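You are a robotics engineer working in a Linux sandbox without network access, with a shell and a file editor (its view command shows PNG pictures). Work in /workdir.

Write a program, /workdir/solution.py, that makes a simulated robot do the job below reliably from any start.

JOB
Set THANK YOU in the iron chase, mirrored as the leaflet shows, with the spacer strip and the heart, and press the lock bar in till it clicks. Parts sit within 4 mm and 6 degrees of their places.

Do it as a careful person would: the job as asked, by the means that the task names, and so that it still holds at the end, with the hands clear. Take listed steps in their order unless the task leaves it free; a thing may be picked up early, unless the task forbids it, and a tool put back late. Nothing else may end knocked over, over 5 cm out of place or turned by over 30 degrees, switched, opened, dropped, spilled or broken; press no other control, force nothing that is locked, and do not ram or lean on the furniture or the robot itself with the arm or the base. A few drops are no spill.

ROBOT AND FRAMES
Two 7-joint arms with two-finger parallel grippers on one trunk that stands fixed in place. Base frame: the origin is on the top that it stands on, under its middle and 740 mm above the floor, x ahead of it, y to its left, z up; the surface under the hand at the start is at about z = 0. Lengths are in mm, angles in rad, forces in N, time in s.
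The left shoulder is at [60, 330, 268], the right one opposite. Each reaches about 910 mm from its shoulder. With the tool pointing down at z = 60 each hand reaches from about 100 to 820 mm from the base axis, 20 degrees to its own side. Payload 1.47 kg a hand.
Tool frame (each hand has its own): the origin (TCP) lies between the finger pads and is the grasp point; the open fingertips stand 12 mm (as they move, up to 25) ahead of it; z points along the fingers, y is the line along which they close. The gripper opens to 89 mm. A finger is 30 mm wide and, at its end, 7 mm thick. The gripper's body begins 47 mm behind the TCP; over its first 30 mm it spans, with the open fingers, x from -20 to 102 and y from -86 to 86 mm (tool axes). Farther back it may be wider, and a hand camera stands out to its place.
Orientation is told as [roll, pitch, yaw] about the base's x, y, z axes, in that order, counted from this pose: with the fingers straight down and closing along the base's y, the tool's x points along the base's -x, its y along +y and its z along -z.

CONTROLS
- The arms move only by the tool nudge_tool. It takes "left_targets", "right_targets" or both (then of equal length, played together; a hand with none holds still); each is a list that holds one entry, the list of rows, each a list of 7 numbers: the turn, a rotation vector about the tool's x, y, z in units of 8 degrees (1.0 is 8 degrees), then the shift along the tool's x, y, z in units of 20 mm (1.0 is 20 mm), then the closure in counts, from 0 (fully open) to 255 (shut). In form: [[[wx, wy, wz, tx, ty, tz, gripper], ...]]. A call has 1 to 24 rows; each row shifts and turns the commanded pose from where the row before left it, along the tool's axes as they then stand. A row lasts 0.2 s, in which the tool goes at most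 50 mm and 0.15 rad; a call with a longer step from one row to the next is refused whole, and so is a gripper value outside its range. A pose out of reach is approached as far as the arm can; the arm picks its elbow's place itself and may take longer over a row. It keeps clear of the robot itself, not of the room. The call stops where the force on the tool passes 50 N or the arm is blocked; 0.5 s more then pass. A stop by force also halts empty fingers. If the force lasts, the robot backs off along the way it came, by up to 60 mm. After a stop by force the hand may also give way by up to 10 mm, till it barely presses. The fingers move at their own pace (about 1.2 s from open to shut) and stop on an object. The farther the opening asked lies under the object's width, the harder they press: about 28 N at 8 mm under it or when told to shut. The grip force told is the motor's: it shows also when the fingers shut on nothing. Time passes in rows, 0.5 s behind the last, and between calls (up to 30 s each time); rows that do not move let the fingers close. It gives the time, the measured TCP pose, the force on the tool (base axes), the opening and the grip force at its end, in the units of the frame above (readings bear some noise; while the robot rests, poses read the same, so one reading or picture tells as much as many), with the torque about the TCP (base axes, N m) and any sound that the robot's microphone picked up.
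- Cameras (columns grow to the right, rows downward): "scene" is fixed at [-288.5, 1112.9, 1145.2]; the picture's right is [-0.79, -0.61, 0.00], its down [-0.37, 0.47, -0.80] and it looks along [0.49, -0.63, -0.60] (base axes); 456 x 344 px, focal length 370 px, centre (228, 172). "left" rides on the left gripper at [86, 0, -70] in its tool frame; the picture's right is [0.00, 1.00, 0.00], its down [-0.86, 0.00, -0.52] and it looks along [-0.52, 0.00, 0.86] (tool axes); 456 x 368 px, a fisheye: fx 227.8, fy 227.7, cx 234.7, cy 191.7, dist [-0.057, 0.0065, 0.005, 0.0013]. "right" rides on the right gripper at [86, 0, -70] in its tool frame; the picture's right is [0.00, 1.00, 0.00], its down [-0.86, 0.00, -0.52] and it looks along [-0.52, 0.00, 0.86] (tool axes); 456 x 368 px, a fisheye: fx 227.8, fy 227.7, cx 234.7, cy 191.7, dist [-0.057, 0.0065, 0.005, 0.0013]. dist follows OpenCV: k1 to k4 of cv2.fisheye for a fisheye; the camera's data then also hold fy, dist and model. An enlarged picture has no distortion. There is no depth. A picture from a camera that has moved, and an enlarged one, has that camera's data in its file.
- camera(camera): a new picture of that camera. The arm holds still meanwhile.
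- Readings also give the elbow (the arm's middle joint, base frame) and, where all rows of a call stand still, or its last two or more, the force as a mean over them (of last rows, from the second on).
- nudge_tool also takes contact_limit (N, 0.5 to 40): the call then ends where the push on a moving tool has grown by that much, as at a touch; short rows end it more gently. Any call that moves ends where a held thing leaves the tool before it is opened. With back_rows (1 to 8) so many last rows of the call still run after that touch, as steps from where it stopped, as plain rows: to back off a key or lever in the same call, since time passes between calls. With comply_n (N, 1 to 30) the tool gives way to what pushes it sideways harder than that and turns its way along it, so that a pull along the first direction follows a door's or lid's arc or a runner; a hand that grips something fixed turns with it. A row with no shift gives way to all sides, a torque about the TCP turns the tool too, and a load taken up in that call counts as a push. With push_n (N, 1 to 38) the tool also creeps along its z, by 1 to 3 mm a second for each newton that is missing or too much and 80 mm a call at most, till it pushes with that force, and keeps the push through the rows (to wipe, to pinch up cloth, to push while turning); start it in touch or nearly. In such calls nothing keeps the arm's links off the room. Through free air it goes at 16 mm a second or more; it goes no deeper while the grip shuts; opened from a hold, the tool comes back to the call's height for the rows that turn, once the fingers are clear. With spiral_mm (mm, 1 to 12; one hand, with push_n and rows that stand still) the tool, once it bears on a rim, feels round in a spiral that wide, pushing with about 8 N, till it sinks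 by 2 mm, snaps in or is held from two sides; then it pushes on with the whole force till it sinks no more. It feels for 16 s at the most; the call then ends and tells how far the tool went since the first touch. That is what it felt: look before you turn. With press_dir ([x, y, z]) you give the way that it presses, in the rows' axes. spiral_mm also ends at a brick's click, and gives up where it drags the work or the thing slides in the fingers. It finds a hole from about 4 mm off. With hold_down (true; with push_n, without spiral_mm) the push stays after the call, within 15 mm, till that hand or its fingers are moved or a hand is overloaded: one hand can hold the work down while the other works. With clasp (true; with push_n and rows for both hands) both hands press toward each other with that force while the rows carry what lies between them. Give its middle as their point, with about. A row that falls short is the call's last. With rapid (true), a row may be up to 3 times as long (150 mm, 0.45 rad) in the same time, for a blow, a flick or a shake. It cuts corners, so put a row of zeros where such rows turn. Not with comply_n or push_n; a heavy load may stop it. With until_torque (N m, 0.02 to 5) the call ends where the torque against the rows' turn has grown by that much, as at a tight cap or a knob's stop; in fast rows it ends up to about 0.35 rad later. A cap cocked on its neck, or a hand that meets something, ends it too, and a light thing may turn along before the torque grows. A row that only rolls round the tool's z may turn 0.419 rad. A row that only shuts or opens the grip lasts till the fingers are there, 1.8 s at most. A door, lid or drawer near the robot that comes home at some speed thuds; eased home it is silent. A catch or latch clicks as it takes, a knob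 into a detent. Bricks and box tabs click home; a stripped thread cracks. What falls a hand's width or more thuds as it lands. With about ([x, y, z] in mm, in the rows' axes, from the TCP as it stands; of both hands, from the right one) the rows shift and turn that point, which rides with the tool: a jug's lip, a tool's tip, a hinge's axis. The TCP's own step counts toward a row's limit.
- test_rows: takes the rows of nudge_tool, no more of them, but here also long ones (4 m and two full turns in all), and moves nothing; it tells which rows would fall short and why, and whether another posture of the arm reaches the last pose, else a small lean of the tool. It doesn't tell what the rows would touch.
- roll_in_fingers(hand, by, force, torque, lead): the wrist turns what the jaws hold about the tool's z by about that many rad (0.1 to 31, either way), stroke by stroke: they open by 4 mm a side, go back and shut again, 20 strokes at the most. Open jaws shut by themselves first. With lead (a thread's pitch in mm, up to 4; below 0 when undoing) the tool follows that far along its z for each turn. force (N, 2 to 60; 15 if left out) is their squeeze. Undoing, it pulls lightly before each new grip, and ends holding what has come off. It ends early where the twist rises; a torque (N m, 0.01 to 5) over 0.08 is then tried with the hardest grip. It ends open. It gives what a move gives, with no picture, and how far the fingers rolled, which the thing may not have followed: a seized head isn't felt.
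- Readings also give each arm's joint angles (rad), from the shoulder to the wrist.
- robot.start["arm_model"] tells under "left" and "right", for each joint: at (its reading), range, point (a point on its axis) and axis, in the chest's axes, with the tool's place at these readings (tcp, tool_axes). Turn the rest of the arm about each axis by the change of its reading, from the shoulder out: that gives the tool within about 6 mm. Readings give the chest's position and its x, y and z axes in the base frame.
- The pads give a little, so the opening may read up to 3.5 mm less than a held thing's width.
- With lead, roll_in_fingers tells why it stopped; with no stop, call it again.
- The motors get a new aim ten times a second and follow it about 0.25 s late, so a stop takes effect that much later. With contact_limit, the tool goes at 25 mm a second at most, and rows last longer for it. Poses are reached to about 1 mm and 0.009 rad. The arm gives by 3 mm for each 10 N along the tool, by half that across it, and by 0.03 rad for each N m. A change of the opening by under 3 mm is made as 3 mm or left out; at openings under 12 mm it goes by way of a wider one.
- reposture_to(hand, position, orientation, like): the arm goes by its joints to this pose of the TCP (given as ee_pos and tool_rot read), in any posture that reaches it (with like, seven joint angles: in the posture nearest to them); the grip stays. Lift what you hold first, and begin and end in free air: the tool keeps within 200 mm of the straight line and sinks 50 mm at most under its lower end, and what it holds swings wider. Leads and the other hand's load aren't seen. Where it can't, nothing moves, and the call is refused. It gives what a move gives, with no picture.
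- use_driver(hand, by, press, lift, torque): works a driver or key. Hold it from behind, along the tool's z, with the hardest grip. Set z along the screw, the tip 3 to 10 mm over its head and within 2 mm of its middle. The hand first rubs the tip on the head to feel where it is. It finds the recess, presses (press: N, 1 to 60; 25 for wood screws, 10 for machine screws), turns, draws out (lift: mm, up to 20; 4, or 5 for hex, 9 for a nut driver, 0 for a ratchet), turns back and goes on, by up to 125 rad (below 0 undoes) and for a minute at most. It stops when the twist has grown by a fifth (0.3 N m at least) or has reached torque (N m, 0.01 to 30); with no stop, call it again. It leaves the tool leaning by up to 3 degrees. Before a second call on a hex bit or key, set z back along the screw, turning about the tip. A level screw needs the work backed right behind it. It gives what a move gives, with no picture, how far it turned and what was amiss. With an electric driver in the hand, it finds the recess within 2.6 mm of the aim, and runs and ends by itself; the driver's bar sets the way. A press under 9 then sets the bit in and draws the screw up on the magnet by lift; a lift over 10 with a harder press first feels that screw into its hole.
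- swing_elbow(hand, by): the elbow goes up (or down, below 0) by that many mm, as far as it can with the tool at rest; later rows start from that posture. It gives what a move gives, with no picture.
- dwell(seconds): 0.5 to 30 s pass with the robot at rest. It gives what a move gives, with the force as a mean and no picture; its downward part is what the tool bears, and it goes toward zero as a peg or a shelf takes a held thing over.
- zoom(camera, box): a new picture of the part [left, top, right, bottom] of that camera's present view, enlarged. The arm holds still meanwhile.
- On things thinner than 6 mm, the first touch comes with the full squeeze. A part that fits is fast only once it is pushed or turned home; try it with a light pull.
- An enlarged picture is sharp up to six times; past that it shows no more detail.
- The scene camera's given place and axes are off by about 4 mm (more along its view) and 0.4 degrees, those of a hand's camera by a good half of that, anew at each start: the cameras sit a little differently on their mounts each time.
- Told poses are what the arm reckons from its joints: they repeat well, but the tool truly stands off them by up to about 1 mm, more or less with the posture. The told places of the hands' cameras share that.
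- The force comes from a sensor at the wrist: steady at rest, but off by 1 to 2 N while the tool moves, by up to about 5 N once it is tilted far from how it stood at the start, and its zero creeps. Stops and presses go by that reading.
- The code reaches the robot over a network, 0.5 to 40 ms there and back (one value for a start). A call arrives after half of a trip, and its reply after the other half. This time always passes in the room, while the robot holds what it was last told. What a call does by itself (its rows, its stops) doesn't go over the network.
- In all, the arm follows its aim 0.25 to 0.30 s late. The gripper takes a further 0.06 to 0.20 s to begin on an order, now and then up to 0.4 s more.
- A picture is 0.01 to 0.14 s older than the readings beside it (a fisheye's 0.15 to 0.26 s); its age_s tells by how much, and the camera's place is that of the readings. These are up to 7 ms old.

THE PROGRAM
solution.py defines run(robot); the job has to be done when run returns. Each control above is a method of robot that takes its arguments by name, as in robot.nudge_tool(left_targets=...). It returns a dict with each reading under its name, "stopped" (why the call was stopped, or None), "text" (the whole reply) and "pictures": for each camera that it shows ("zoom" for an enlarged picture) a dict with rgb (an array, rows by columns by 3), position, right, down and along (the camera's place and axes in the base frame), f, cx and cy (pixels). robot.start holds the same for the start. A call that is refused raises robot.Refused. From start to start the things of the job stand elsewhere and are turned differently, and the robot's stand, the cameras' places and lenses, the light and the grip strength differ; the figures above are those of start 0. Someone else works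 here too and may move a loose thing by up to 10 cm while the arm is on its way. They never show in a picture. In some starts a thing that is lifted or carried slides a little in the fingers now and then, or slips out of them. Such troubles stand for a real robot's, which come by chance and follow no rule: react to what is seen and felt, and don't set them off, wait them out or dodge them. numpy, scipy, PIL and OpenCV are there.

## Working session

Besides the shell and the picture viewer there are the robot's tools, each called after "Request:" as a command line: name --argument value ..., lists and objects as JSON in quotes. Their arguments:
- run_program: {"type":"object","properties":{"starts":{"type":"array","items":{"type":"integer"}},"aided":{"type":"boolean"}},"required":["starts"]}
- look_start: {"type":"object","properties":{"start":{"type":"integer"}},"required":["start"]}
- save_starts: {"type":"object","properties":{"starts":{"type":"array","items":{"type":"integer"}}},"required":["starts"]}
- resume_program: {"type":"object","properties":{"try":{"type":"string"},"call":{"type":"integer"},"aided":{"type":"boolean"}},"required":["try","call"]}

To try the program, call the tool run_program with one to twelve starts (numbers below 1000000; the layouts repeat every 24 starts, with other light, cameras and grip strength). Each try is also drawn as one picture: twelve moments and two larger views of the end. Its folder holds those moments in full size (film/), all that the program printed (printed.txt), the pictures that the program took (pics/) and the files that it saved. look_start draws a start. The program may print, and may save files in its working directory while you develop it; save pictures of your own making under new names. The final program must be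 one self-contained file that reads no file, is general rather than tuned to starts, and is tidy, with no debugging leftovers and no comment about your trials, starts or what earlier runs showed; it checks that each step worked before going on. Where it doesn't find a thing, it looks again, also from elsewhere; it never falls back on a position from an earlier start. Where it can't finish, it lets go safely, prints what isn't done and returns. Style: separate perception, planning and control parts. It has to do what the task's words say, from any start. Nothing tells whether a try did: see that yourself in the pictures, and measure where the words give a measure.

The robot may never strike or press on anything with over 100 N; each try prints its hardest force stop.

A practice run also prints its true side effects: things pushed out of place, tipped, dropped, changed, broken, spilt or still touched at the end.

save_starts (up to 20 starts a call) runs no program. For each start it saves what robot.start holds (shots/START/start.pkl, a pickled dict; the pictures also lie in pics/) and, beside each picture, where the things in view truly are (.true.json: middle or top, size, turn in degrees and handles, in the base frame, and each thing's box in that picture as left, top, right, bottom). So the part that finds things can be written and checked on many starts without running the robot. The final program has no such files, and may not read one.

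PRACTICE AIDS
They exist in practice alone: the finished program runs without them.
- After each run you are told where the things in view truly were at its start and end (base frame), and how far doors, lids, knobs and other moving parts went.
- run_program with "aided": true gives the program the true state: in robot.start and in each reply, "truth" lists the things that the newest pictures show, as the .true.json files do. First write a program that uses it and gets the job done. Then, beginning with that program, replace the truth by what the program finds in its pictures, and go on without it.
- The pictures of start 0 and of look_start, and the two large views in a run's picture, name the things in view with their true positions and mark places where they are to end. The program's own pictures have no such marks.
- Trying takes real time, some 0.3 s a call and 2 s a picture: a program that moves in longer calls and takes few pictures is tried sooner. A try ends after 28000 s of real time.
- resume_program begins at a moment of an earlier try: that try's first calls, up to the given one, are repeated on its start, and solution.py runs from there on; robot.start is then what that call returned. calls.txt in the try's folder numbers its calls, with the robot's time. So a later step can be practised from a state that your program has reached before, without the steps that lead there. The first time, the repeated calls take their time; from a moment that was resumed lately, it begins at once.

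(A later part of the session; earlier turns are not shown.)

```bash
cd /workdir && cat src/b1_fitting.py
```

```text
# =============================================================================
# Perception
# =============================================================================

class View:
    """An undistorted picture and the pose of the camera that took it."""

    def __init__(self, picture, mount_error=np.eye(4)):
        left, _, right = np.linalg.svd(np.c_[picture["right"], picture["down"], picture["along"]])
        self.frame = pose(picture["position"], left @ right) @ mount_error
        self.eye = self.frame[:3, 3]
        self.focal = picture["f"]
        self.centre = np.array([picture["cx"], picture["cy"]]) - 0.5
        self.rgb = np.asarray(picture["rgb"], np.float32)
        self.tones = np.sqrt(cv2.GaussianBlur(self.rgb, (0, 0), 0.8) + 4)

    def project(self, points):
        local = (points - self.eye) @ self.frame[:3, :3]
        return local[..., :2] / np.maximum(local[..., 2:], 1.0) * self.focal + self.centre

    def shows(self, pixels, border=2):
        return ((pixels > border) & (pixels < np.array(self.rgb.shape[1::-1]) - 1 - border)).all(-1)

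    def pixels_per_mm(self, point):
        return self.focal / max((point - self.eye) @ self.frame[:3, 2], 1.0)


def sample(image, pixels):
    return cv2.remap(image, pixels.astype(np.float32), None, cv2.INTER_LINEAR,
                     borderMode=cv2.BORDER_REPLICATE)


@dataclass
class Edges:
    """Points on a model's visible edges, each with the edge's direction.

    Where `polar` is set, the picture gets brighter toward the right of that direction.
    """
    points: np.ndarray
    tangents: np.ndarray
    polar: np.ndarray

    def __add__(self, other):
        return Edges(np.r_[self.points, other.points], np.r_[self.tangents, other.tangents],
                     np.r_[self.polar, other.polar])

    def __getitem__(self, chosen):
        return Edges(self.points[chosen], self.tangents[chosen], self.polar[chosen])


def line_edges(lines, spacing, margin=0.0, polar=False):
    points, tangents = [np.zeros((0, 3))], [np.zeros((0, 3))]
    for start, end in np.array(lines, float):
        length = np.linalg.norm(end - start)
        count = max(int((length - 2 * margin) / spacing), 1)
        along = length / 2 + (np.arange(count) - (count - 1) / 2) * spacing
        tangents.append(np.tile(unit(end - start), (count, 1)))
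        points.append(start + along[:, None] * tangents[-1])
    points = np.vstack(points)
    return Edges(points, np.vstack(tangents), np.full(len(points), polar))


def outline_edges(outlines, height, spacing, margin=0.0, polar=False):
    return line_edges([((*a, height), (*b, height)) for outline in outlines
                       for a, b in zip(outline, np.roll(outline, -1, 0))], spacing, margin, polar)


@cache
def sharp_box_edges(shape):
    """A box's edges, and the normals of the two faces that meet at each point."""
    edges, normals = line_edges([], 1), []
    for along in np.eye(3):
        for first, second in ((1, 1), (1, -1), (-1, 1), (-1, -1)):
            a, b = first * np.roll(along, 1), second * np.roll(along, 2)
            line = line_edges([((a + b - along) * shape.half, (a + b + along) * shape.half)],
                              min(shape.half @ along / 6, 5.0), 1.5)
            edges += line
            normals += [(a, b)] * len(line.points)
    return edges, np.array(normals)


def box_edges(shape, eye):
    """The edges of a slightly rounded box, as they appear from the eye."""
    edges, normals = sharp_box_edges(shape)
    sight, corner = unit(eye - edges.points), normals.sum(1)
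    facing = (normals * sight[:, None]).sum(2)
    bulge = unit(np.where(facing.min(1)[:, None] > 0, corner, np.cross(edges.tangents, sight)))
    bulge *= np.sign((bulge * corner).sum(1))[:, None]
    points = edges.points + BEVEL * (bulge - corner)
    shown = (facing.max(1) > 0.06) & ((facing.min(1) < 0) | (facing.min(1) > 0.08))
    return Edges(points, edges.tangents, edges.polar)[shown]


@cache
def face_picture(shape, per_mm=8):
    """The shape's face from above, head up: 1 on the glyph, 0 beside it."""
    width, length = np.ceil(2 * shape.half[:2] * per_mm).astype(int)
    corners = [np.round(16 * per_mm * (shape.half[:2] + outline * (1, -1)) - 8).astype(np.int32)
               for outline in shape.face]
    return cv2.fillPoly(np.zeros((length, width), np.uint8), corners, 1, shift=4).astype(np.float32)


def on_glyph(shape, points):
    pixels = 8 * (shape.half[:2] + points[None, :, :2] * (1, -1))
    return sample(face_picture(shape), pixels)[0] > 0.5


@cache
def face_edges(shape):
    return outline_edges(shape.face, shape.half[2], 2.0, 0.3, polar=shape is not CHASE)


def glyph_edges(shape, eye):
    """Where the dark, raised glyph borders on the bright body of its block."""
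    edges = face_edges(shape)
    outward = np.cross(edges.tangents, Z)
    sight = eye - edges.points
    rise = shape.relief * sight / sight[:, 2:]
    wall_shows = (outward * sight).sum(1) > 0
    behind = edges.points + 0.7 * outward + np.where(wall_shows[:, None], rise, -rise)
    clear = ~on_glyph(shape, behind) & (abs(behind[:, :2]) < shape.half[:2] - 0.3).all(1)
    points = edges.points + np.outer(~wall_shows, shape.relief * Z)
    return Edges(points, edges.tangents, edges.polar)[clear]


@cache
def rim_edges():
    outer, inner = CHASE.half[:2] - RIM_BEVEL, BED + RIM_BEVEL
    return outline_edges([np.array(rectangle(*-outer, *outer)),
                          np.array(rectangle(*-inner, *inner))[::-1]], CHASE.half[2], 4.0, 3.0, True)


def chase_edges(eye):
    """The rim is darker than what lies behind it, but brighter than its own walls."""
    edges = rim_edges()
    lean = (np.cross(edges.tangents, Z) * unit(eye - edges.points)).sum(1)
    tangents = edges.tangents * np.where(lean > 0, -1, 1)[:, None]
    return Edges(edges.points, tangents, edges.polar)[(lean < 0) | (lean > 0.08)] + face_edges(CHASE)


def visible_edges(shape, eye):
    if shape is CHASE:
        return chase_edges(eye)
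    edges = box_edges(shape, eye)
    if shape.relief and unit(eye - shape.half[2] * Z)[2] > 0.25:
        sight = eye - edges.points
        for height in shape.half[2] + np.array([0.0, 0.5, 1.0]) * shape.relief:
            ahead = np.maximum(height - edges.points[:, 2:], 0) / sight[:, 2:]
            clear = ~on_glyph(shape, edges.points + ahead * sight)
            edges, sight = edges[clear], sight[clear]
        edges += glyph_edges(shape, eye)
    return edges


def hidden(points, eye, boxes):
    """Which of the points lie behind one of the boxes, each a pose and half its size."""
    result = np.zeros(len(points), bool)
    for frame, half in boxes:
        start = apply(inverse(frame), points)
        ray = apply(inverse(frame), eye) - start + 1e-9
        low, high = (-half - start) / ray, (half - start) / ray
        enter, leave = np.minimum(low, high).max(1), np.maximum(low, high).min(1)
        result |= (enter < leave) & (leave > 0) & (enter < 1)
    return result


def find_edges(view, edges, frame, reach):
    """Searches across each edge; gives the edge's normal, the offset in pixels and the contrast."""
    points = apply(frame, edges.points)
    pixels = view.project(points)
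    along = unit(view.project(points + edges.tangents @ frame[:3, :3].T) - pixels)
    across = np.c_[-along[:, 1], along[:, 0]]
    step = max(reach / 12, 0.5)
    offsets = np.arange(-np.ceil(reach / step) - 2, np.ceil(reach / step) + 2.5) * step
    line = pixels[:, None] + across[:, None] * offsets[:, None]
    profile = sum(sample(view.tones, line + k * along[:, None]) for k in (-2.5, 0, 2.5)) / 3
    slope = profile[:, 4:] - profile[:, :-4] if step < 0.6 else profile[:, 3:-1] - profile[:, 1:-3]
    contrast = np.where(edges.polar[:, None], slope @ np.array([0.8, 0.55, 0.2]),
                        np.linalg.norm(slope, axis=2))
    offsets = offsets[2:-2]
    peak = (contrast[:, 1:-1] >= contrast[:, :-2]) & (contrast[:, 1:-1] >= contrast[:, 2:])
    best = (peak * contrast[:, 1:-1] * np.exp(-(offsets[1:-1] / reach) ** 2)).argmax(1)
    rows = np.arange(len(best))
    before, top, after = (contrast[rows, best + k] for k in range(3))
    offset = offsets[best + 1] + step * np.clip(
        0.5 * (before - after) / (before - 2 * top + after - 1e-9), -1, 1)
    return across, offset, top * (peak[rows, best] & view.shows(pixels))


@dataclass
class Fit:
    frame: np.ndarray
    score: float        # the share of the model's edges that the pictures confirm
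    count: int = 0      # how many edge points were in view


def edges_in_view(views, model, frame, boxes):
    seen = []
    for view in views:
        edges = model(apply(inverse(frame), view.eye))
        points = apply(frame, edges.points)
        edges = edges[view.shows(view.project(points)) & ~hidden(points, view.eye, boxes)]
        if len(edges.points) > 3:
            seen.append((view, edges))
    return seen


def fit_edges(views, model, guess, reaches, slack=(10.0, 10.0, 10.0, 0.5, 0.5, 0.5), boxes=()):
    """Moves a model, within about `slack` of the guess, onto the edges in the pictures.

    `model` gives the edges for an eye in the model's frame; `reaches` are the search
    widths in mm, round by round; `boxes` may hide parts of it.
    """
    frame, stiffness = guess.copy(), np.diag(1 / np.square(slack))
    for count, reach in enumerate(reaches):
        if count % 3 == 0:
            seen = edges_in_view(views, model, frame, boxes)
            if not seen:
                return Fit(guess, 0.0)
        slopes, errors, weights = [], [], []
        for view, edges in seen:
            width = max(reach * view.pixels_per_mm(frame[:3, 3]), 1.5)
            across, offset, contrast = find_edges(view, edges, frame, width)
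            points = apply(frame, edges.points)
            moved = view.project(points + 0.1 * frame[:3, :3].T[:, None]) - view.project(points)
            gradient = (moved * across).sum(2).T / 0.1
            slopes.append(np.c_[gradient, np.cross(edges.points, gradient)] / width)
            errors.append(offset / width)
            weights.append(np.clip(contrast / 0.7 - 0.2, 0, 1) * (1 + edges.polar))
        slopes, errors, weights = np.vstack(slopes), np.hstack(errors), np.hstack(weights)
        drift = inverse(guess) @ frame
        drift = np.r_[drift[:3, 3], cv2.Rodrigues(drift[:3, :3])[0].ravel()]
        step = np.zeros(6)
        for _ in range(4):
            weighted = slopes.T * weights / (1 + ((errors - slopes @ step) / 0.35) ** 2)
            step = np.linalg.solve(weighted @ slopes + stiffness,
                                   weighted @ errors - stiffness @ drift)
        frame = frame @ pose(step[:3], rotation(step[3:]))
    confirmed = []
    for view, edges in seen:
        scale = view.pixels_per_mm(frame[:3, 3])
        _, offset, contrast = find_edges(view, edges, frame, max(1.5 * scale, 4.0))
        confirmed += list(np.clip(contrast / 0.4 - 0.3, 0, 1)
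                          * np.exp(-(offset / max(0.5 * scale, 1.2)) ** 2))
    return Fit(frame, np.mean(confirmed), len(confirmed))


def fit_shape(views, shape, guess, reach=2.5, **options):
    marks = np.r_[shape.corners(guess), [guess[:3, 3]]]
    views = [view for view in views if view.shows(view.project(marks)).any()]
    reaches = [*np.geomspace(reach, 0.6, 7), 0.6, 0.6]
    return fit_edges(views, lambda eye: visible_edges(shape, eye), guess, reaches, **options)


def camera_mount_error(view, tool, opening):
    """How the camera sits on its mount, from the outline of the open fingers; None if unclear."""
    y, tip = opening / 2, fingertip(opening)
    lines = np.array([((-14.3, y, tip - 24), (-14.3, y, tip - 4)),
                      ((-11.3, y, tip - 0.7), (11.3, y, tip - 0.7)),
                      ((13.5, y + 3, tip), (13.5, y + 6, tip)),
                      ((15, y + 7, tip - 4), (15, y + 7, tip - 15))])
    edges = line_edges([*lines[:, ::-1], *lines * (1, -1, 1)], 1.0, polar=True)
    fit = fit_edges([view], lambda eye: edges, tool, [7, 6, 5, 4, 3, 2, 1.5, 1, 0.7, 0.6, 0.5],
                    slack=(8, 8, 8, 0.006, 0.006, 0.006))
    if fit.score > 0.65:
        return inverse(view.frame) @ tool @ inverse(fit.frame) @ view.frame
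```

```bash
cd /workdir && cat src/b2_search.py
```

```text
class TopView:
    """Pictures taken from one place, laid side by side as a plan of the level `height`.

    Columns run along the base's x and rows against its y, so nothing is mirrored.
    """
    MM = 2.0

    def __init__(self, views, low, high, height=26.0, boxes=()):
        self.views, self.height, self.boxes = views, height, boxes
        self.eye = views[0].eye
        self.origin = np.array([low[0], high[1]], float)
        columns, rows = ((np.array(high) - low) / self.MM).astype(int)
        self.grid = self.place(np.stack(np.meshgrid(np.arange(columns), np.arange(rows)), -1))
        self.rgb = np.zeros((rows, columns, 3), np.float32)
        self.valid = np.zeros((rows, columns), bool)
        for view in views:
            pixels = view.project(self.grid)
            shown = view.shows(pixels)
            blur = 0.35 * self.MM * view.pixels_per_mm(self.grid[rows // 2, columns // 2])
            rgb = sample(cv2.GaussianBlur(view.rgb, (0, 0), np.clip(blur, 0.4, 4)), pixels)
            both = shown & self.valid
            if both.sum() > 100:
                rgb *= np.median((self.rgb[both] + 2) / (rgb[both] + 2), axis=0)
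            self.rgb[shown & ~both] = rgb[shown & ~both]
            self.valid |= shown
        self.valid &= ~hidden(self.grid.reshape(-1, 3), self.eye, boxes).reshape(rows, columns)
        self.tones = np.sqrt(self.rgb + 4)

    def place(self, pixels, height=None):
        """Where a thing at the given height is, if it shows at these pixels."""
        flat = self.origin + np.asarray(pixels) * (self.MM, -self.MM)
        points = np.concatenate([flat, np.full(flat[..., :1].shape, self.height)], -1)
        if height is None:
            return points
        return self.eye + (points - self.eye) * (height - self.eye[2]) / (self.height - self.eye[2])

    def pixel(self, points):
        points = self.eye + (points - self.eye) * ((self.height - self.eye[2])
                                                   / (points[..., 2:] - self.eye[2]))
        return (points[..., :2] - self.origin) / (self.MM, -self.MM)

    def footprint(self, frame, half):
        """The pixels that a box covers."""
        hull = cv2.convexHull(np.round(self.pixel(apply(frame, CORNERS * half))).astype(np.int32))
        return cv2.fillConvexPoly(np.zeros(self.valid.shape, np.uint8), hull, 1) > 0

    def without(self, boxes):
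        """A copy in which the table behind the boxes is left out."""
        other = copy(self)
        table = self.place(self.pixel(self.grid), 0.0).reshape(-1, 3)
        other.valid = self.valid & ~hidden(table, self.eye, boxes).reshape(self.valid.shape)
        return other

    def green(self):
        red, green, _ = cv2.split(self.rgb)
        return self.valid & (green > 1.25 * red + 4)


def kernel(width, height):
    return np.ones((int(height / TopView.MM) | 1, int(width / TopView.MM) | 1), np.uint8)


def morph(mask, operation, width, height):
    return cv2.morphologyEx(mask.astype(np.uint8), operation, kernel(width, height),
                            borderType=cv2.BORDER_CONSTANT, borderValue=0) > 0


def find_mat(tops):
    """The mat as a pose and half its size, or None."""
    points = np.vstack([top.place(np.argwhere(morph(top.green(), cv2.MORPH_OPEN, 30, 30))[:, ::-1],
                                  MAT_TOP)[:, :2] for top in tops])
    if len(points) < 1000:
        return None
    cells = np.round((points - points.min(0)) / 10).astype(int)
    coarse = np.zeros(cells.max(0) + 1, np.uint8)
    coarse[tuple(cells.T)] = 1
    _, labels, stats, _ = cv2.connectedComponentsWithStats(coarse)
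    areas = stats[labels[tuple(cells.T)], cv2.CC_STAT_AREA]
    middle, size, angle = cv2.minAreaRect(points[areas > 0.2 * areas.max()].astype(np.float32))
    return (pose((*middle, MAT_TOP / 2), rotation(np.radians(angle) * Z)),
            np.array([*size, MAT_TOP]) / 2)


def find_leaflet(tops, mat):
    """The foot of the leaflet, a long strip of bare paper behind the mat: its x and its two ends."""
    strips = []
    for top in tops:
        bright = top.rgb.max(2)
        paper = top.valid & (top.rgb.min(2) > 0.76 * bright) & (bright > 45)
        strip = morph(morph(paper, cv2.MORPH_CLOSE, 0, 6), cv2.MORPH_OPEN, 0, 160)
        strips.append(top.place(np.argwhere(strip)[:, ::-1], 0.0))
    points = np.vstack(strips)
    points = points[points[:, 0] > mat[0][0, 3] + mat[1][:2].min() - 30]
    if len(points) > 100:
        foot = points[points[:, 0] < points[:, 0].min() + 16]
        return foot[:, 0].min(), foot[:, 1].min(), foot[:, 1].max()


def scan(top, image, rate, count):
    """The best places for a pattern at any turn: (value, pixel, heading), best first.

    `rate` gives the value at each pixel of an image in which the pattern runs along the rows.
    """
    side = int(np.hypot(*image.shape))
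    middle = np.array(image.shape[::-1]) / 2
    usable = morph(top.valid, cv2.MORPH_ERODE, 6, 6).astype(np.float32)
    found = []
    for degrees in range(0, 180, 3):
        warp = cv2.getRotationMatrix2D(middle, -degrees, 1)
        warp[:, 2] += side / 2 - middle
        values = rate(*(cv2.warpAffine(layer, warp, (side, side)) for layer in (image, usable)))
        for _ in range(3):
            _, value, _, at = cv2.minMaxLoc(values)
            cv2.circle(values, at, 15, -1e3, -1)
            found.append((value, cv2.invertAffineTransform(warp) @ (*at, 1), np.radians(degrees)))
    best = []
    for value, at, angle in sorted(found, key=lambda entry: -entry[0]):
        if len(best) < count and all(np.linalg.norm(at - other) > 16
                                     or abs(np.sin(angle - turned)) > 0.3
                                     for _, other, turned in best):
            best.append((value, at, angle))
    return best


def shifted(image, right, down):
    """The image as seen from that many mm farther right and down."""
    return np.roll(image, (-round(down / TopView.MM), -round(right / TopView.MM)), (0, 1))


def mean(image, width, height):
    return cv2.blur(image, kernel(width, height).shape[::-1])


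def scan_bright_rectangles(top, image, length, widths, count):
    def rate(turned, usable):
        sides = []
        for right, down, span, gaps in ((0, 1, (0.9 * length, 0), widths),
                                        (1, 0, (0, 0.8 * min(widths)), [length])):
            slope = cv2.Sobel(turned, -1, right, down, scale=0.25) * usable
            slope = mean(slope / (abs(slope) + 1.5), *span)
            rise, fall = (cv2.dilate(sign * slope, kernel(8 * right, 4 * down)) for sign in (1, -1))
            sides.append(np.max([np.minimum(shifted(rise, -right * gap / 2, -down * gap / 2),
                                            shifted(fall, right * gap / 2, down * gap / 2))
                                 for gap in gaps], 0))
        return sides[0] + 0.5 * sides[1]
    return scan(top, image, rate, count)


def colours(views, frame, points):
    """The colours at some of a part's points, from the picture that shows most of them."""
    pixels = [view.project(apply(frame, points)) for view in views]
    best = np.argmax([view.shows(at).sum() for view, at in zip(views, pixels)])
    shown = views[best].shows(pixels[best])
    return 1 + sample(views[best].rgb, pixels[best][None])[0][shown if shown.sum() > 2 else ...]


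def best_fit(views, shape, guesses, reach, **options):
    return max((fit_shape(views, shape, guess, reach, **options) for guess in guesses),
               key=lambda fit: fit.score)


def label_strength(views, frame):
    """How much the place of the chase's label looks like brass, from 0 to 1."""
    points = [(x, y, CHASE.half[2]) for x in (-23, -19, -15, 15, 19, 23) for y in (60, 62, 64)]
    red, _, blue = np.median(colours(views, frame, points), axis=0)
    return np.clip((red - blue) / (red + 30), 0, 1)


def find_chase(top):
    """Looks for the dark rim, and takes the end with the brass label for the head."""
    def rate(turned, usable):
        x, y = (CHASE.half[:2] + BED) / 2
        long, short = mean(turned * usable, 2 * x, 10), mean(turned * usable, 10, 2 * y)
        walls = [shifted(long, 0, y), shifted(long, 0, -y), shifted(short, x, 0),
                 shifted(short, -x, 0)]
        return sum(walls) + 2 * np.min(walls, 0)
    valley = cv2.morphologyEx(top.tones[..., 1], cv2.MORPH_BLACKHAT, kernel(36, 36))
    (_, at, angle), = scan(top, np.tanh(valley / 2.5), rate, 1)
    guess = pose(top.place(at, MAT_TOP + CHASE.size[2]) - CHASE.half[2] * Z, rotation(angle * Z))
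    away = unit((guess[:3, 3] - top.eye) * (1, 1, 0))
    fit = best_fit(top.views, CHASE, [pose(k * away) @ guess for k in (0, 4, 8)], 6.0,
                   boxes=top.boxes, slack=(10, 10, 4, 0.08, 0.08, 0.3))
    guess = max((fit.frame, fit.frame @ turn(np.pi * Z)),
                key=lambda frame: label_strength(top.views, frame))
    return fit_shape(top.views, CHASE, guess, boxes=top.boxes, slack=(4, 4, 4, 0.05, 0.05, 0.1))


def looks_like(shape, views, frame):
    """Whether the part's upper side has the colours that it should have."""
    if shape is CHASE:
        return label_strength(views, frame) > 0.25
    if shape.relief:
        points = PATCH[np.all(abs(PATCH) < shape.half - 2, -1)] + shape.half[2] * Z
        dark = np.median(colours(views, frame, points[on_glyph(shape, points)] + shape.relief * Z), 0)
        light = np.percentile(colours(views, frame, points[~on_glyph(shape, points)]), 75, axis=0)
        return (light[0] > 1.25 * dark[0] and light[0] > 1.5 * light[2]
                and dark[2] / dark[0] > light[2] / light[0] - 0.05)
    up = 1 + np.argmax(abs(frame[2, 1:3]))
    line = np.outer(np.linspace(-62, 62, 32), X) + np.eye(3)[up] * shape.half * np.sign(frame[2, up])
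    beside = np.eye(3)[3 - up] * (shape.half + 3.5)
    (red, green, blue), left, right = (np.percentile(colours(views, frame, line + k * beside), 60, 0)
                                       for k in (0, 1, -1))
    return (blue > 1.15 * max(left[2], right[2]) and green < 1.25 * red
            and (blue > 0.79 * red) == (shape is LOCK_BAR))


def shows_slots(views, frame):
    """Whether the lock bar's side that is toward the frame's z has the face's two dark slots."""
    across = np.arange(-6.5, 7.0, 1.0)
    for sign in (1, -1):
        profile = np.array([np.median(colours(views, frame, [
            (sign * x, y, LOCK_BAR.half[2]) for x in range(25, 56, 3)])[:, 1]) for y in across])
        k = 3 + profile[3:-3].argmin()
        if profile[k] > 0.62 * min(profile[:k].max(), profile[k + 1:].max()):
            return False
    return True


def fit_strip(views, shape, spot, angle, boxes=()):
    """The best fit for the spacer or the lock bar, upright or on its side, near the spot."""
    eye, guesses = views[0].eye, []
    for roll, height in ((0.0, shape.size[2]), (np.pi / 2, shape.size[1])):
        for ground, slope in ((MAT_TOP, 0), (0, 0), (MAT_TOP, 0.1), (MAT_TOP, -0.1)):
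            top = eye + (spot - eye) * (ground + height - eye[2]) / (spot[2] - eye[2])
            guesses.append(pose(top - height / 2 * Z, rotation(angle * Z))
                           @ turn(slope * Y) @ turn(roll * X))
    return best_fit(views, shape, guesses, 4.5, boxes=boxes, slack=(10, 3, 3, 0.1, 0.1, 0.1))


def find_strips(top):
    """Fits for whatever might be the spacer or the lock bar: a list of (shape, fit)."""
    found = []
    for value, at, angle in scan_bright_rectangles(top, top.tones[..., 2], 139, (8, 12, 16, 20), 4):
        for shape in STRIPS:
            flat = pose(top.place(at) - shape.half[1] * Z, rotation(angle * Z)) @ turn(np.pi / 2 * X)
            if value > 0.3 and looks_like(shape, top.views, flat):
                fit = fit_strip(top.views, shape, top.place(at), angle, top.boxes)
                if fit.count > 40 and looks_like(shape, top.views, fit.frame):
                    found.append((shape, fit))
    return found


PATCH = 2.0 * np.stack(np.meshgrid(np.arange(-24, 25), np.arange(24, -25, -1), [0]), -1)[:, :, 0]


@cache
def face_patterns():
    """Every block's face at every turn, on a 2 mm grid: its key, its pattern and its area."""
    keys, patterns, areas = [], [], []
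    for shape in BLOCKS.values():
        blurred = cv2.GaussianBlur(face_picture(shape), (0, 0), 8)
        for angle in np.radians(np.arange(0, 180 if shape.reversible else 360, 12)):
            local = PATCH[10:-10, 10:-10] @ rotation(angle * Z)
            area = (abs(local[..., :2]) < shape.half[:2]).all(-1).ravel()
            pattern = -sample(blurred, 8 * (shape.half[:2] + local[..., :2] * (1, -1))).ravel()
            keys.append((shape, angle))
            patterns.append(unit((pattern - pattern[area].mean()) * area))
            areas.append(area)
    return keys, np.array(patterns, np.float32), np.array(areas, np.float32)


def identify_block(views, spot, boxes=()):
    """Which block's face, level or tilted, shows near the spot: (shape, fit) or None."""
    view = max(views, key=lambda view: view.shows(view.project(spot + PATCH[::3, ::3])).sum())
    feature = cv2.GaussianBlur(view.tones @ np.float32([1, 0, -0.4]), (0, 0),
                               np.clip(0.7 * view.pixels_per_mm(spot), 0.3, 6))
    keys, patterns, areas = face_patterns()
    matches = []
    for tilt in [0 * X] + [0.38 * rotation(k * np.pi / 4 * Z) @ X for k in range(8)]:
        plane = pose(spot, rotation(tilt))
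        patch = sample(feature, view.project(apply(plane, PATCH)))
        windows = np.lib.stride_tricks.sliding_window_view(patch - patch.mean(), (29, 29))
        windows = windows.reshape(-1, 29 * 29).T
        spread = areas @ windows ** 2 - (areas @ windows) ** 2 / areas.sum(1, keepdims=True)
        likeness = patterns @ windows / np.sqrt(spread + 0.1 * areas.sum(1, keepdims=True))
        for k in np.argsort(-likeness.max(1))[:3]:
            (shape, angle), (row, column) = keys[k], divmod(likeness[k].argmax(), 21)
            depth = (shape.half[2] + shape.relief / 2) * Z
            matches.append((likeness[k].max(), shape,
                            plane @ pose(PATCH[row + 14, column + 14] - depth, rotation(angle * Z))))
    matches.sort(key=lambda match: -match[0])
    fits = [(likeness, shape, fit_shape(views, shape, guess, 3.0, boxes=boxes,
                                        slack=(6, 6, 6, 0.3, 0.3, 0.3)))
            for likeness, shape, guess in matches[:4] if likeness > 0.55]
    fits = [entry for entry in fits if looks_like(entry[1], views, entry[2].frame)]
    if fits:
        return max(fits, key=lambda entry: entry[0] + 2 * entry[2].score)[1:]


def block_spots(top, skip):
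    """Places with dark strokes and edges that run all ways, outside the pixels to skip."""
    red, usable = top.tones[..., 0], morph(top.valid & ~skip, cv2.MORPH_ERODE, 4, 4)
    slope = (cv2.Sobel(red, -1, 1, 0) + 1j * cv2.Sobel(red, -1, 0, 1)) / 4
    strength = np.clip(abs(slope) - 0.5, 0, 1.5) * usable
    direction = strength * np.exp(2j * np.angle(slope))
    stroke = cv2.morphologyEx(red, cv2.MORPH_BLACKHAT, kernel(40, 40))
    stroke = np.clip(stroke - 1, 0, 1) * (usable & ~morph(top.green(), cv2.MORPH_DILATE, 4, 4))
    strength, along, across, stroke = (cv2.GaussianBlur(layer, (0, 0), 11 / top.MM) for layer in
                                       (strength, direction.real, direction.imag, stroke))
    busy = np.sqrt(np.maximum(strength - np.hypot(along, across), 0) * np.minimum(stroke, 0.3))
    spots = []
    while len(spots) < 16 and busy.max() > 0.24:
        at = cv2.minMaxLoc(busy)[3]
        spots.append(top.place(at, 28.0))
        cv2.circle(busy, at, int(30 / top.MM), 0, -1)
    return spots


class Camera:
    """The camera on one hand.  It takes pictures where the hand stands and never moves it."""

    def __init__(self, robot, hand):
        self.robot, self.hand = robot, hand
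        self.lens = robot.start["pictures"][hand.side]
        self.mount_error = None

    def zoom(self, points):
        """An enlarged picture that shows the points, as far as they are in sight."""
        lens, error = self.lens, np.eye(4) if self.mount_error is None else self.mount_error
        local = apply(inverse(self.hand.pose @ CAMERA_IN_TOOL @ error), points)
        angle = np.arctan2(np.hypot(local[:, 0], local[:, 1]), local[:, 2]).clip(0, 1.4)
        radius = angle * np.polyval([*lens["dist"][::-1], 1], angle ** 2)
        pixels = lens["f"] * radius[:, None] * unit(local[:, :2]) + (lens["cx"], lens["cy"])
        size = np.array(lens["rgb"].shape[1::-1])
        low = np.clip(pixels.min(0), 0, size - 30)
        high = np.clip(pixels.max(0), low + 30, size)
        reply = self.robot.zoom(camera=self.hand.side, box=[*low.tolist(), *high.tolist()])
        return View(reply["pictures"]["zoom"], error)

    def own_boxes(self):
        """The parts of the hand that may hide things."""
        return placed(self.hand.pose, finger_boxes(self.hand.opening, 1.2)
                      + [box((-25, -90, -90), (25, 90, -40))])

    def calibrate(self):
        """Finds how the camera sits on its mount, unless that is known; the fingers are open."""
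        if self.mount_error is None:
            view = self.zoom(apply(self.hand.pose, CORNERS * (20, 60, 15) + 4 * Z))
            self.mount_error = camera_mount_error(view, self.hand.pose, self.hand.opening)

    def top_view(self, low, high, tiles=2):
        xs, ys = (np.linspace(low[k], high[k], tiles + 1) for k in (0, 1))
        views = [self.zoom([(x, y, 20) for x in np.linspace(x0 - 10, x1 + 10, 3)
                            for y in np.linspace(y0 - 10, y1 + 10, 3)])
                 for x0, x1 in zip(xs, xs[1:]) for y0, y1 in zip(ys, ys[1:])]
        return TopView(views, low, high, boxes=self.own_boxes())

    def close_views(self, shape, frame, margin):
        """One picture of a block, or one of each half of a long part."""
        corners = CORNERS * (shape.half + margin)
        if shape.relief:
            return [self.zoom(apply(frame, corners))]
        return [self.zoom(apply(frame, corners * (0.55, 1, 1) + 0.45 * end * corners[-1] * X))
                for end in (1, -1)]

    def find_parts(self, top, known, thorough):
        """Sightings (shape, fit) in a top view, outside the `known` boxes."""
        skip = np.zeros_like(top.valid)
        for frame, half in known:
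            skip |= top.footprint(frame, half)
        found, chase = find_strips(top), find_chase(top)
        if chase.score > 0.55 and looks_like(CHASE, top.views, chase.frame):
            found.append((CHASE, chase))
            for frame, half in placed(chase.frame, chase_boxes()[1:]):
                skip |= top.footprint(frame, half + 2)
        for spot in block_spots(top, skip):
            match = identify_block(top.views, spot, top.boxes)
            if thorough and (not match or match[1].score < 0.8):
                match = identify_block([self.zoom(spot + 45 * CORNERS * (1, 1, 0.3))], spot, top.boxes)
            found += [match] if match else []
        return [(shape, fit) for shape, fit in found if fit.score > 0.55]

    def measure(self, shape, guess, boxes):
        """The pose of a lying part near the guess, or None if it isn't there."""
        views, boxes = self.close_views(shape, guess, 18), boxes + self.own_boxes()
        fits = [fit_shape(views, shape, guess, reach, boxes=boxes) for reach in (2.0, 5.0)]
        if max(fit.score for fit in fits) < 0.85:
            spot = guess[:3, 3] + 10 * Z
            if shape in STRIPS:
                fits.append(fit_strip(views, shape, spot, heading(guess), boxes))
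            else:
                match = identify_block(views, spot, boxes)
                fits += [match[1]] if match and match[0] is shape else []
        fit = max(fits, key=lambda fit: fit.score)
        fit = fit_shape(views, shape, nearest_twin(shape, fit.frame, guess), 1.2, boxes=boxes)
        if fit.score > 0.62 and looks_like(shape, views, fit.frame):
            return fit.frame, views

    def measure_held(self, shape, grasp):
        """The tool's pose in the frame of the part that it holds, or None if that is unclear."""
        guess, boxes = self.hand.pose @ inverse(grasp), self.own_boxes()
        views = self.close_views(shape, guess, 7)
        across = abs(grasp[:3, 1])
        slack = np.r_[4 - 3.7 * across, 0.008 + 0.15 * across]
        fit = fit_shape(views, shape, guess, boxes=boxes, slack=slack)
        if fit.score < 0.8:
            slides = [guess @ pose(grasp[:3, :3] @ (x, 0, z), rotation(angle * across))
                      for x in (-10, -5, 0, 5, 10) for z in (0, 4) for angle in (-0.2, 0, 0.2)]
            fit = best_fit(views, shape, [fit.frame] + slides, 3.0, boxes=boxes, slack=slack)
        if fit.score > 0.55:
            return inverse(fit.frame) @ self.hand.pose

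    def measure_offered(self, shape, guess, boxes):
        """The pose of a strip that the other hand holds out, or None."""
        fit = fit_shape(self.close_views(shape, guess, 9), shape, guess, 3.5,
                        boxes=boxes + self.own_boxes(), slack=(2, 2, 2, 0.02, 0.02, 0.02))
        return fit.frame if fit.score > 0.4 else None

    def measure_chase(self, guess, contents, boxes):
        """The chase's pose near the guess, and the pictures; the pose is None if it isn't there."""
        views = self.close_views(CHASE, guess, (10, 10, 0))
        fit = Fit(guess, 0.0)
        for reach in (5.0, 1.5):
            hiding = boxes + self.own_boxes() + [(frame, half + 1.2) for frame, half in
                                                 placed(fit.frame, contents)]
            fit = best_fit(views, CHASE, [fit.frame, guess], reach, boxes=hiding,
                           slack=(5, 5, 3, 0.04, 0.04, 0.1))
        return (fit.frame if fit.score > 0.55 else None), views
```

```bash
cd /workdir && cat src/c_kinematics.py src/d_planning.py
```

```text
# =============================================================================
# Planning
# =============================================================================

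class ArmModel:
    """Kinematics of one arm, for many postures at once."""

    def __init__(self, description, chest):
        axes, shift = np.eye(3), np.zeros(3)
        self.points, self.axes = [], []
        for angle, point, axis in zip(description["at"], np.array(description["point"]),
                                      np.array(description["axis"])):
            self.points.append(axes @ point + shift + chest)
            self.axes.append(np.round(axes @ axis))
            undo = rotation(-angle * unit(axis))
            shift, axes = axes @ (point - undo @ point) + shift, axes @ undo
        self.tcp = axes @ description["tcp"] + shift + chest
        self.tool_axes = np.round(axes @ np.array(description["tool_axes"]).T)
        limits = np.array(description["range"])
        self.middle, self.half_range = limits.mean(1), (limits[:, 1] - limits[:, 0]) / 2
        self.base = self.points[0][:2]
        self.sense = self.axes[0][2]

    def forward(self, joints):
        """TCP positions and axes, and the joints' points and axes."""
        frame = np.tile(np.eye(3), (len(joints), 1, 1))
        at = np.tile(self.points[0], (len(joints), 1))
        points, axes = [], []
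        for i, axis in enumerate(self.axes):
            at = at + frame @ (self.points[i] - self.points[max(i - 1, 0)])
            points.append(at)
            axes.append(frame @ axis)
            cross, angle = np.cross(np.eye(3), axis), joints[:, i, None, None]
            frame = frame @ (np.eye(3) + np.sin(angle) * cross
                             + (1 - np.cos(angle)) * (cross @ cross))
        return (at + frame @ (self.tcp - self.points[6]), frame @ self.tool_axes,
                np.stack(points, 1), np.stack(axes, 1))

    def solve(self, targets, seeds, rounds=30):
        """Joint angles near the seeds, and their margin to the limits (-1: not reached)."""
        joints = np.array(seeds, float)
        for i in range(rounds):
            position, frame, points, axes = self.forward(joints)
            error = np.c_[(targets[:, :3, 3] - position) / 300,
                          rotation_vector(targets[:, :3, :3] @ frame.transpose(0, 2, 1))]
            transposed = np.concatenate([np.cross(axes, position[:, None] - points) / 300, axes], 2)
            jacobian = transposed.transpose(0, 2, 1)
            margin = self.half_range - abs(joints - self.middle)
            ease = -np.sign(joints - self.middle) * np.clip(0.25 - margin, 0, 0.15)
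            ease *= i < rounds - 5
            rest = error[..., None] - jacobian @ ease[..., None]
            step = ease + (transposed @ np.linalg.solve(jacobian @ transposed + 5e-4 * np.eye(6),
                                                        rest))[..., 0]
            joints += step * np.minimum(1, 0.35 / (abs(step).max(1, keepdims=True) + 1e-9))
        reached = (abs(error).max(1) < 2e-3) & (points[:, 3, 2] > 330)
        return joints, np.where(reached, margin.min(1), -1.0)

    def polar(self, position):
        offset = np.asarray(position)[..., :2] - self.base
        return np.hypot(offset[..., 0], offset[..., 1]), np.arctan2(offset[..., 1], offset[..., 0])

    def seeds(self, targets, tuck):
        """Rough postures: plain (tuck 0), or with the hand tucked under the forearm (1, -1)."""
        azimuth = self.polar(targets[:, :3, 3])[1]
        yaw = np.arctan2(-targets[:, 0, 1], targets[:, 1, 1])
        if tuck:
            seed = np.array([1.1 * tuck, -0.25, -0.9 * tuck, 2.8, 2.7 * tuck, -0.5, 0.55 * tuck])
        else:
            seed = np.array([0, 0, 0, 2.0, 0, 1.0, np.pi])
        seeds = np.tile(seed, (len(targets), 1))
        seeds[:, 0] += self.sense * azimuth
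        seeds[:, 6] = wrap(seeds[:, 6] + self.sense * (azimuth - yaw))
        return seeds

    def postures(self, *stages):
        """The best posture for each target of the first stage, from which the tool can go on
        to its targets of the later stages, and what that costs (infinite: out of reach)."""
        stages = np.array(stages)
        count = stages.shape[1]
        best, costs = np.zeros((count, 7)), np.full(count, np.inf)
        radius = self.polar(stages[..., :3, 3])[0]
        for tuck in (0, 1, -1):
            rows = np.flatnonzero((costs > 2) & (radius.max(0) < (330 if tuck else 860)))
            if not len(rows):
                continue
            first, cost = None, np.zeros(len(rows))
            joints = self.seeds(stages[0, rows], tuck)
            for targets in stages[:, rows]:
                joints, margin = self.solve(targets, joints, 30 if first is None else 14)
                first = joints if first is None else first
                cost = np.maximum(cost, strain(joints, margin, tuck))
            better = cost < costs[rows]
            best[rows[better]], costs[rows[better]] = first[better], cost[better]
        return best, costs


def strain(joints, margin, tuck):
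    cost = 2.0 * abs(tuck) + 12 * np.clip(0.25 - margin, 0, 1) + 3 * np.clip(0.7 - joints[:, 3], 0, 1)
    if not tuck:
        cost += 2 * np.clip(abs(joints[:, 2]) - 0.3, 0, 2) + 3 * np.clip(abs(joints[:, 6]) - 2.6, 0, 1)
    return np.where((margin < 0.1) | (joints[:, 3] < 0.4), np.inf, cost)


def tuck_of(joints):
    return int(np.sign(joints[4])) if abs(joints[4]) > 1.9 and joints[5] < 0 else 0


def gaps(frames, boxes, obstacles):
    """For each frame, how far the boxes that ride on it stay from the obstacles, at least."""
    moving = np.array(frames)[:, None] @ np.array([middle for middle, _ in boxes])
    fixed = np.array([middle for middle, _ in obstacles])
    a, b = (np.array([half for _, half in group]) for group in (boxes, obstacles))
    offset = fixed[:, :3, 3] - moving[:, :, None, :3, 3]
    result = np.linalg.norm(offset, axis=3) - np.linalg.norm(a, axis=1)[:, None]
    result -= np.linalg.norm(b, axis=1)
    i, j, k = np.nonzero(result < 30)
    first, second = moving[i, j, :3, :3].transpose(0, 2, 1), fixed[k, :3, :3].transpose(0, 2, 1)
    axes = unit(np.concatenate([first, second, np.cross(
        first[:, :, None], second[:, None]).reshape(-1, 9, 3) + 1e-6], 1)).transpose(0, 2, 1)
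    result[i, j, k] = (abs(offset[i, j, k, None] @ axes) - a[j, None] @ abs(first @ axes)
                       - b[k, None] @ abs(second @ axes)).max((1, 2), initial=-np.inf)
    return result.min((1, 2))


class World:
    """Where things were seen last."""

    def __init__(self, pillars):
        self.pillars = pillars      # the robot's own columns
        self.mat = None
        self.leaflet = None
        self.chase = None
        self.loose = {}             # poses in the base frame
        self.seated = {}            # poses in the chase's frame
        self.lost = {}              # near which point to look for a part
        self.bar_face_known = False

    def knows(self, shape):
        return self.chase is not None and CHASE not in self.lost if shape is CHASE \
            else shape in self.loose

    def lose(self, shape, point):
        self.loose.pop(shape, None)
        self.lost[shape] = point

    def contents(self, without=None):
        return [part for shape, frame in self.seated.items() if shape is not without
                for part in placed(frame, shape.boxes)]

    def things(self, without=None):
        boxes = [part for shape, frame in self.loose.items() if shape is not without
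                 for part in placed(frame, shape.boxes)]
        if self.chase is not None:
            boxes += placed(self.chase, chase_boxes() + self.contents(without))
        return boxes

    def leaflet_boxes(self):
        """The room behind the leaflet's front, which leans back by about 35 degrees."""
        if not self.leaflet:
            return []
        x, low, high = self.leaflet
        return placed(pose((x - 6, 0, 0), rotation(0.6 * Y)),
                      [box((0, low - 25, -20), (150, high + 25, 340))])

    def pillar_boxes(self, point):
        return [part for at in self.pillars for part in placed(
            pose((*at, 0), rotation(np.arctan2(*(point[:2] - at)[::-1]) * Z)),
            [box((-64, -45, 0), (64, 45, 14)), box((-50, -42, 0), (50, 42, 330))])]

    def obstacles(self, near, without=None):
        return ([box((-900, -1200, -50), (1200, 1200, 0))] + ([self.mat] if self.mat else [])
                + self.leaflet_boxes() + self.pillar_boxes(near) + self.things(without))

    def take_in(self, sightings):
        """Keeps the best sighting of each part that lies where a part can lie."""
        taken = {}
        for shape, fit in sorted(sightings, key=lambda sighting: -sighting[1].score):
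            others = [part for other, frame in taken.items() if other is not CHASE
                      for part in placed(frame, other.boxes)]
            if (shape not in taken and shape not in self.seated and -12 < fit.frame[2, 3] < 70
                    and all(gaps([fit.frame], shape.boxes, [other])[0] > -7
                            for other in others + self.leaflet_boxes())):
                taken[shape] = fit.frame
        self.lost = {shape: point for shape, point in self.lost.items() if shape not in taken}
        self.chase = taken.pop(CHASE, self.chase)
        self.bar_face_known &= LOCK_BAR not in taken
        self.loose.update(taken)


@dataclass
class Transfer:
    """One hand takes a part and brings it to a goal: a pose on the mat, or None for its slot."""
    side: str
    frame: np.ndarray       # the part's pose
    grasp: np.ndarray       # the tool's pose in the part's frame
    opening: float          # of the fingers on their way down
    cost: float
    goal: np.ndarray = None


STANDOFF = 55.0             # how far over a grasp the hand stands to look
HOVER = 36.0                # how far over its slot a part is held to look
GRIP_DEPTH = {SPACER: 11.0, LOCK_BAR: 7.0}
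PAD = np.array([(x, 0, -z) for x in np.arange(-13, 14, 2.0) for z in np.arange(1.5, 26, 2.0)])
MEETING = np.array([370.0, 0.0, 200.0])     # where the hands pass a strip
PASSING_OFFSET = 32.0


def grip_width(shape, grasp):
    return 2 * shape.half @ abs(grasp[:3, 1])


def standoff(frame, grasp):
    return frame @ pose(STANDOFF * upper_axis(frame)) @ grasp


def grasps(shape, up, across, depths, leans, offsets):
    """Grasps from the side `up` that close along `across`: a list of (grasp, cost).

    A depth is that of the fingers' lowest corner; an offset runs along the tool's x.
    """
    tip = fingertip(2 * shape.half @ abs(across))
    found = []
    for sign, depth, lean, offset in product((1, -1), depths, leans, offsets):
        upright = np.c_[np.cross(up, sign * across), sign * across, -up]
        axes, slant = upright @ rotation(lean * Y), abs(np.sin(lean))
        end = up * (shape.half @ abs(up) - depth + 6 * slant) + offset * upright[:, 0]
        touching = apply(pose(end, axes), PAD)
        touching = touching[(abs(touching) < shape.half - 0.5).all(1)]
        if len(touching) > 14:
            cost = 25 / len(touching) + 0.05 * abs(touching.mean(0) @ upright[:, 0]) + 3 * slant
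            found.append((pose(end - tip * axes[:, 2], axes), cost))
    return found


def entry_offset(shape):
    """Where a part goes down, counted from its slot, so as to meet nothing on the way."""
    if shape in STRIPS:
        return np.array([0, -13.0 if shape is SPACER else -0.6, 0])
    room = slot_of(shape)[0, 3] - shape.half[0] + BED[0]
    return np.array([-min(2.0, room / 2), -2.0, 0])


class Planner:
    """Chooses hands, grasps, places and ways.  It moves nothing."""

    def __init__(self, world, models):
        self.world, self.models = world, models

    def release_heights(self, shape, tools):
        """How high over its slot a part has to be let go, held so, for the fingers to be clear."""
        obstacles = chase_boxes() + self.world.contents(shape)
        fingers = finger_boxes(shape.size[1] + 3)[:2] + finger_boxes(shape.size[1] + 3)[3:5]
        heights = np.full(len(tools), np.inf)
        for height in np.arange(14.0, -0.1, -0.5):
            entry = pose(entry_offset(shape) + height * Z) @ slot_of(shape)
            heights[gaps(entry @ np.array(tools), fingers, obstacles) > 0.9] = height
        return heights

    def seating_grasps(self, shape):
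        """For each hand, the grasps with which it can put the part in its slot, cheapest first."""
        offsets = (-24, -12, 0, 12, 24) if shape in STRIPS else (-12, -8, -4, -2, 0, 2, 4, 8, 12)
        options = grasps(shape, Z, Y, [GRIP_DEPTH.get(shape, 8.0)], (0, 0.3, -0.3, 0.55, -0.55),
                         offsets)
        tools, costs = np.array([tool for tool, _ in options]), np.array([c for _, c in options])
        heights = self.release_heights(shape, tools)
        costs += 0.4 * (heights - heights.min()) if heights.min() < np.inf else np.inf
        slot = self.world.chase @ pose(entry_offset(shape)) @ slot_of(shape)
        low = np.array([slot @ pose(min(h, 14) * Z) @ tool for h, tool in zip(heights, tools)])
        obstacles = self.world.obstacles(slot[:3, 3], shape)
        costs[gaps(low, hand_boxes(shape.size[1] + 3), obstacles) < 0.3] = np.inf
        return {side: sorted(((tool, cost) for tool, cost in zip(
            tools, costs + model.postures(slot @ pose(HOVER * Z) @ tools, low)[1]) if cost < np.inf),
            key=lambda option: option[1]) for side, model in self.models.items()}

    def holding_costs(self, side, shape, frames, tools):
        """What it costs to take (or leave) a part at each pose with each grasp, and how wide the
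        fingers may stand there."""
        low = np.array(frames) @ np.array(tools)
        costs = self.models[side].postures([standoff(*pair) for pair in zip(frames, tools)], low)[1]
        openings = np.zeros(len(low))
        obstacles = self.world.obstacles(low[:, :3, 3].mean(0), shape)
        widths = np.round([grip_width(shape, tool) for tool in tools], 1)
        for width, spare in product(set(widths), (14.0, 7.0)):
            rows = np.flatnonzero((widths == width) & (costs < np.inf) & (openings == 0))
            if len(rows):
                boxes = hand_boxes(width + spare) + finger_boxes(width)
                openings[rows[gaps(low[rows], boxes, obstacles) > 1.2]] = width + spare
        return np.where(openings > 0, costs + (openings < widths + 10), np.inf), openings

    def pickups(self, side, shape, frame, options):
        """The transfers that begin with one of these grasps, as far as they are possible."""
        if not options:
            return []
        costs, openings = self.holding_costs(side, shape, [frame] * len(options),
                                             [tool for tool, _ in options])
        return [Transfer(side, frame, tool, opening, cost + more)
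                for (tool, cost), more, opening in zip(options, costs, openings) if more < np.inf]

    def free_places(self, shape, up=Z, count=2):
        """Poses on the mat with the side `up` on top, near both hands and away from other things."""
        middle, half = self.world.mat
        lying = rotation(np.cross(up, Z) * np.pi / 2 if up[2] > -1 else np.pi * X)
        places = []
        for angle in np.arange(8) * np.pi / 4:
            frames = np.array(sorted((pose((x, y, MAT_TOP + shape.half @ abs(up)),
                                           rotation(angle * Z) @ lying)
                                      for x in range(250, 480, 25) for y in range(-300, 301, 25)),
                                     key=lambda frame: np.hypot(2 * (frame[0, 3] - 370), frame[1, 3])))
            corners = (inverse(middle) @ frames @ np.c_[CORNERS * shape.half, np.ones(8)].T)[:, :2]
            frames = frames[(abs(corners).max(2) < half[:2] - 12).all(1)]
            others = self.world.things(shape) + self.world.leaflet_boxes()
            places += list(frames[gaps(frames, shape.boxes, others) > 28][:3 * count:3])
        return places

    def putdowns(self, shape, pickups, goals):
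        """Each pickup with each goal (pose, cost) at which that hand can leave the part."""
        transfers = []
        for side in self.models:
            pairs = list(product(sorted((one for one in pickups if one.side == side),
                                        key=lambda one: one.cost)[:12], goals))
            if pairs:
                costs, _ = self.holding_costs(side, shape, [goal for _, (goal, _) in pairs],
                                              [one.grasp for one, _ in pairs])
                transfers += [replace(one, goal=goal, cost=one.cost + cost + more)
                              for (one, (goal, cost)), more in zip(pairs, costs) if more < np.inf]
        return transfers

    def resting_place(self, side, shape, grasp):
        """Where a hand can best leave the part that it holds, or None."""
        up = upper_axis(turn(np.pi * X) @ inverse(grasp))
        goals = self.staging_goals(shape, self.seating_grasps(shape)) if up[2] == 1 else []
        goals += [(place, 50.0) for place in self.free_places(shape, up)]
        found = self.putdowns(shape, [Transfer(side, None, grasp, 0.0, 0.0)], goals)
        return min(found, key=lambda one: one.cost).goal if found else None

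    def staging_goals(self, shape, seating):
        """Free places from which the part can go to its slot, each with what that will cost."""
        places = self.free_places(shape)
        costs = np.full(len(places), np.inf)
        for side, options in seating.items():
            for tool, cost in options[:6] if places else []:
                costs = np.minimum(costs, cost + self.holding_costs(side, shape, places,
                                                                    [tool] * len(places))[0])
        return [(place, 4 + cost) for place, cost in zip(places, costs) if cost < np.inf]

    def transfers(self, shape):
        """The ways to bring a loose part nearer to its slot, the best first."""
        frame = self.world.loose[shape]
        up = upper_axis(frame)
        if shape in STRIPS and up[2] < 1:
            found = self.handovers(shape, frame)
        else:
            seating = self.seating_grasps(shape)
            twins = [frame] + [frame @ turn(np.pi * Z)] * shape.reversible
            found = [one for side in self.models for twin in twins
                     for one in self.pickups(side, shape, twin, seating[side])]
            if min((one.cost for one in found), default=np.inf) > 6:
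                options = [option for across in ([Y] if shape in STRIPS else [X, Y]) for option in
                           grasps(shape, Z, across, (12.0, 7.0, 4.5), (0, 0.35, -0.35, 0.7),
                                  (-40, -20, 0, 20, 40) if shape in STRIPS else (-14, -7, 0, 7, 14))]
                pickups = [one for side in self.models
                           for one in self.pickups(side, shape, frame, options)]
                found += self.putdowns(shape, pickups, self.staging_goals(shape, seating))
        return sorted(found, key=lambda one: one.cost)

    def handovers(self, shape, frame):
        """Pickups, off the middle, of a strip that the other hand is to take and stand upright."""
        up = upper_axis(frame)
        depth = min(2 * shape.half @ abs(up) - 2.5, 12.0)
        options = grasps(shape, up, np.cross(up, X), [depth], [0], [PASSING_OFFSET])
        return [one for side in self.models for one in self.pickups(side, shape, frame, options)]

    def meeting(self, shape, side, grasp):
        """Where a hand offers the strip that it holds, and the other hand's grasp on it.

        The hands lean 45 degrees apart, with their cameras toward opposite ends of the strip.
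        """
        face = Z if abs(grasp[2, 1]) > 0.7 else grasp[:3, 1].round()
        taking = min((tool for tool, _ in grasps(shape, face, np.cross(face, X), [12.0], [0],
                                                 [PASSING_OFFSET])),
                     key=lambda tool: tool[:3, 0] @ grasp[:3, 0])
        giver, taker = sorted(self.models.values(), key=lambda model: model is not self.models[side])
        sign = np.sign(giver.base[1])
        along, down = sign * np.sign(face @ grasp[:3, 1]) * X, unit(np.array([0, -sign, -1.0]))
        offers = np.array([pose(MEETING, rotation(angle * Z)) @ pose(
            PASSING_OFFSET * along - 8 * down, np.c_[along, np.cross(down, along), down])
            for angle in (0, 0.3, -0.3, 0.6, -0.6)])
        takes = offers @ inverse(grasp) @ taking
        costs = giver.postures(offers)[1] + taker.postures(takes @ pose(-150 * Z), takes)[1]
        return offers[np.argmin(costs)], taking

    def viewpoints(self, target, eyes, sides):
        """Tool poses that put a camera at one of the eyes with the target in plain sight:
        a list of (side, pose), the best first."""
        tools = [pose(eye, tool[:3, :3]) @ pose(-CAMERA_IN_TOOL[:3, 3]) for eye in eyes
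                 for tool in (tool_pose((0, 0, 0), yaw, pitch) for pitch in (0, 0.25)
                              for yaw in np.arange(8) * np.pi / 4)]
        sight = unit(np.array([apply(inverse(tool), target) for tool in tools])
                     - CAMERA_IN_TOOL[:3, 3])
        costs = 4 * np.linalg.norm(sight - (-0.3, 0, 0.95), axis=1)
        costs[(costs > 2.4) | (gaps(tools, hand_boxes(FULLY_OPEN),
                                    self.world.obstacles(target)) < 15)] = np.inf
        found = [(cost + 0.3 * rank, side, tool) for rank, side in enumerate(sides)
                 for cost, tool in zip(costs + self.models[side].postures(tools)[1], tools)]
        return [(side, tool) for cost, side, tool in sorted(found, key=lambda one: one[0])
                if cost < np.inf]

    def route(self, side, start, start_joints, end, end_joints, boxes, carried):
        """Waypoints round the arm's column, as low as is clear for the boxes on the tool."""
        model = self.models[side]
        (r0, a0), (r1, a1) = model.polar(start[:3, 3]), model.polar(end[:3, 3])
        yaws = [np.arctan2(-frame[0, 1], frame[1, 1]) for frame in (start, end)]
        spin = a1 - a0 - model.sense * (end_joints[6] - start_joints[6])
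        spin += wrap(yaws[1] - yaws[0] - spin)
        tilts = [rotation_vector(rotation(-yaw * Z) @ frame[:3, :3] @ TOOL_DOWN)
                 for yaw, frame in zip(yaws, (start, end))]
        farthest = max(start[0, 3], end[0, 3], 380)
        count = int(max(np.linalg.norm(end[:3, 3] - start[:3, 3]) / 30, abs(spin) / 0.12)) + 2
        way = []
        for t in np.linspace(0, 1, count):
            x, y = model.base + (r0 + t * (r1 - r0)) * rotation((a0 + t * (a1 - a0)) * Z)[:2, 0]
            way.append(pose((min(x, farthest), y, start[2, 3] + t * (end[2, 3] - start[2, 3])),
                            rotation((yaws[0] + t * spin) * Z)
                            @ rotation(tilts[0] + t * (tilts[1] - tilts[0])) @ TOOL_DOWN))
        obstacles = [box((-900, -1200, -50), (1200, 1200, 36))] + self.world.leaflet_boxes()
        obstacles += self.world.things(carried)
        for height in (0, 80, 95, 110, 130, 160, 200, 260, 330):
            lifted = [raised(frame, height) for frame in way]
            if gaps(lifted, boxes, obstacles).min() > 8:
                break
        return lifted + [end]
```

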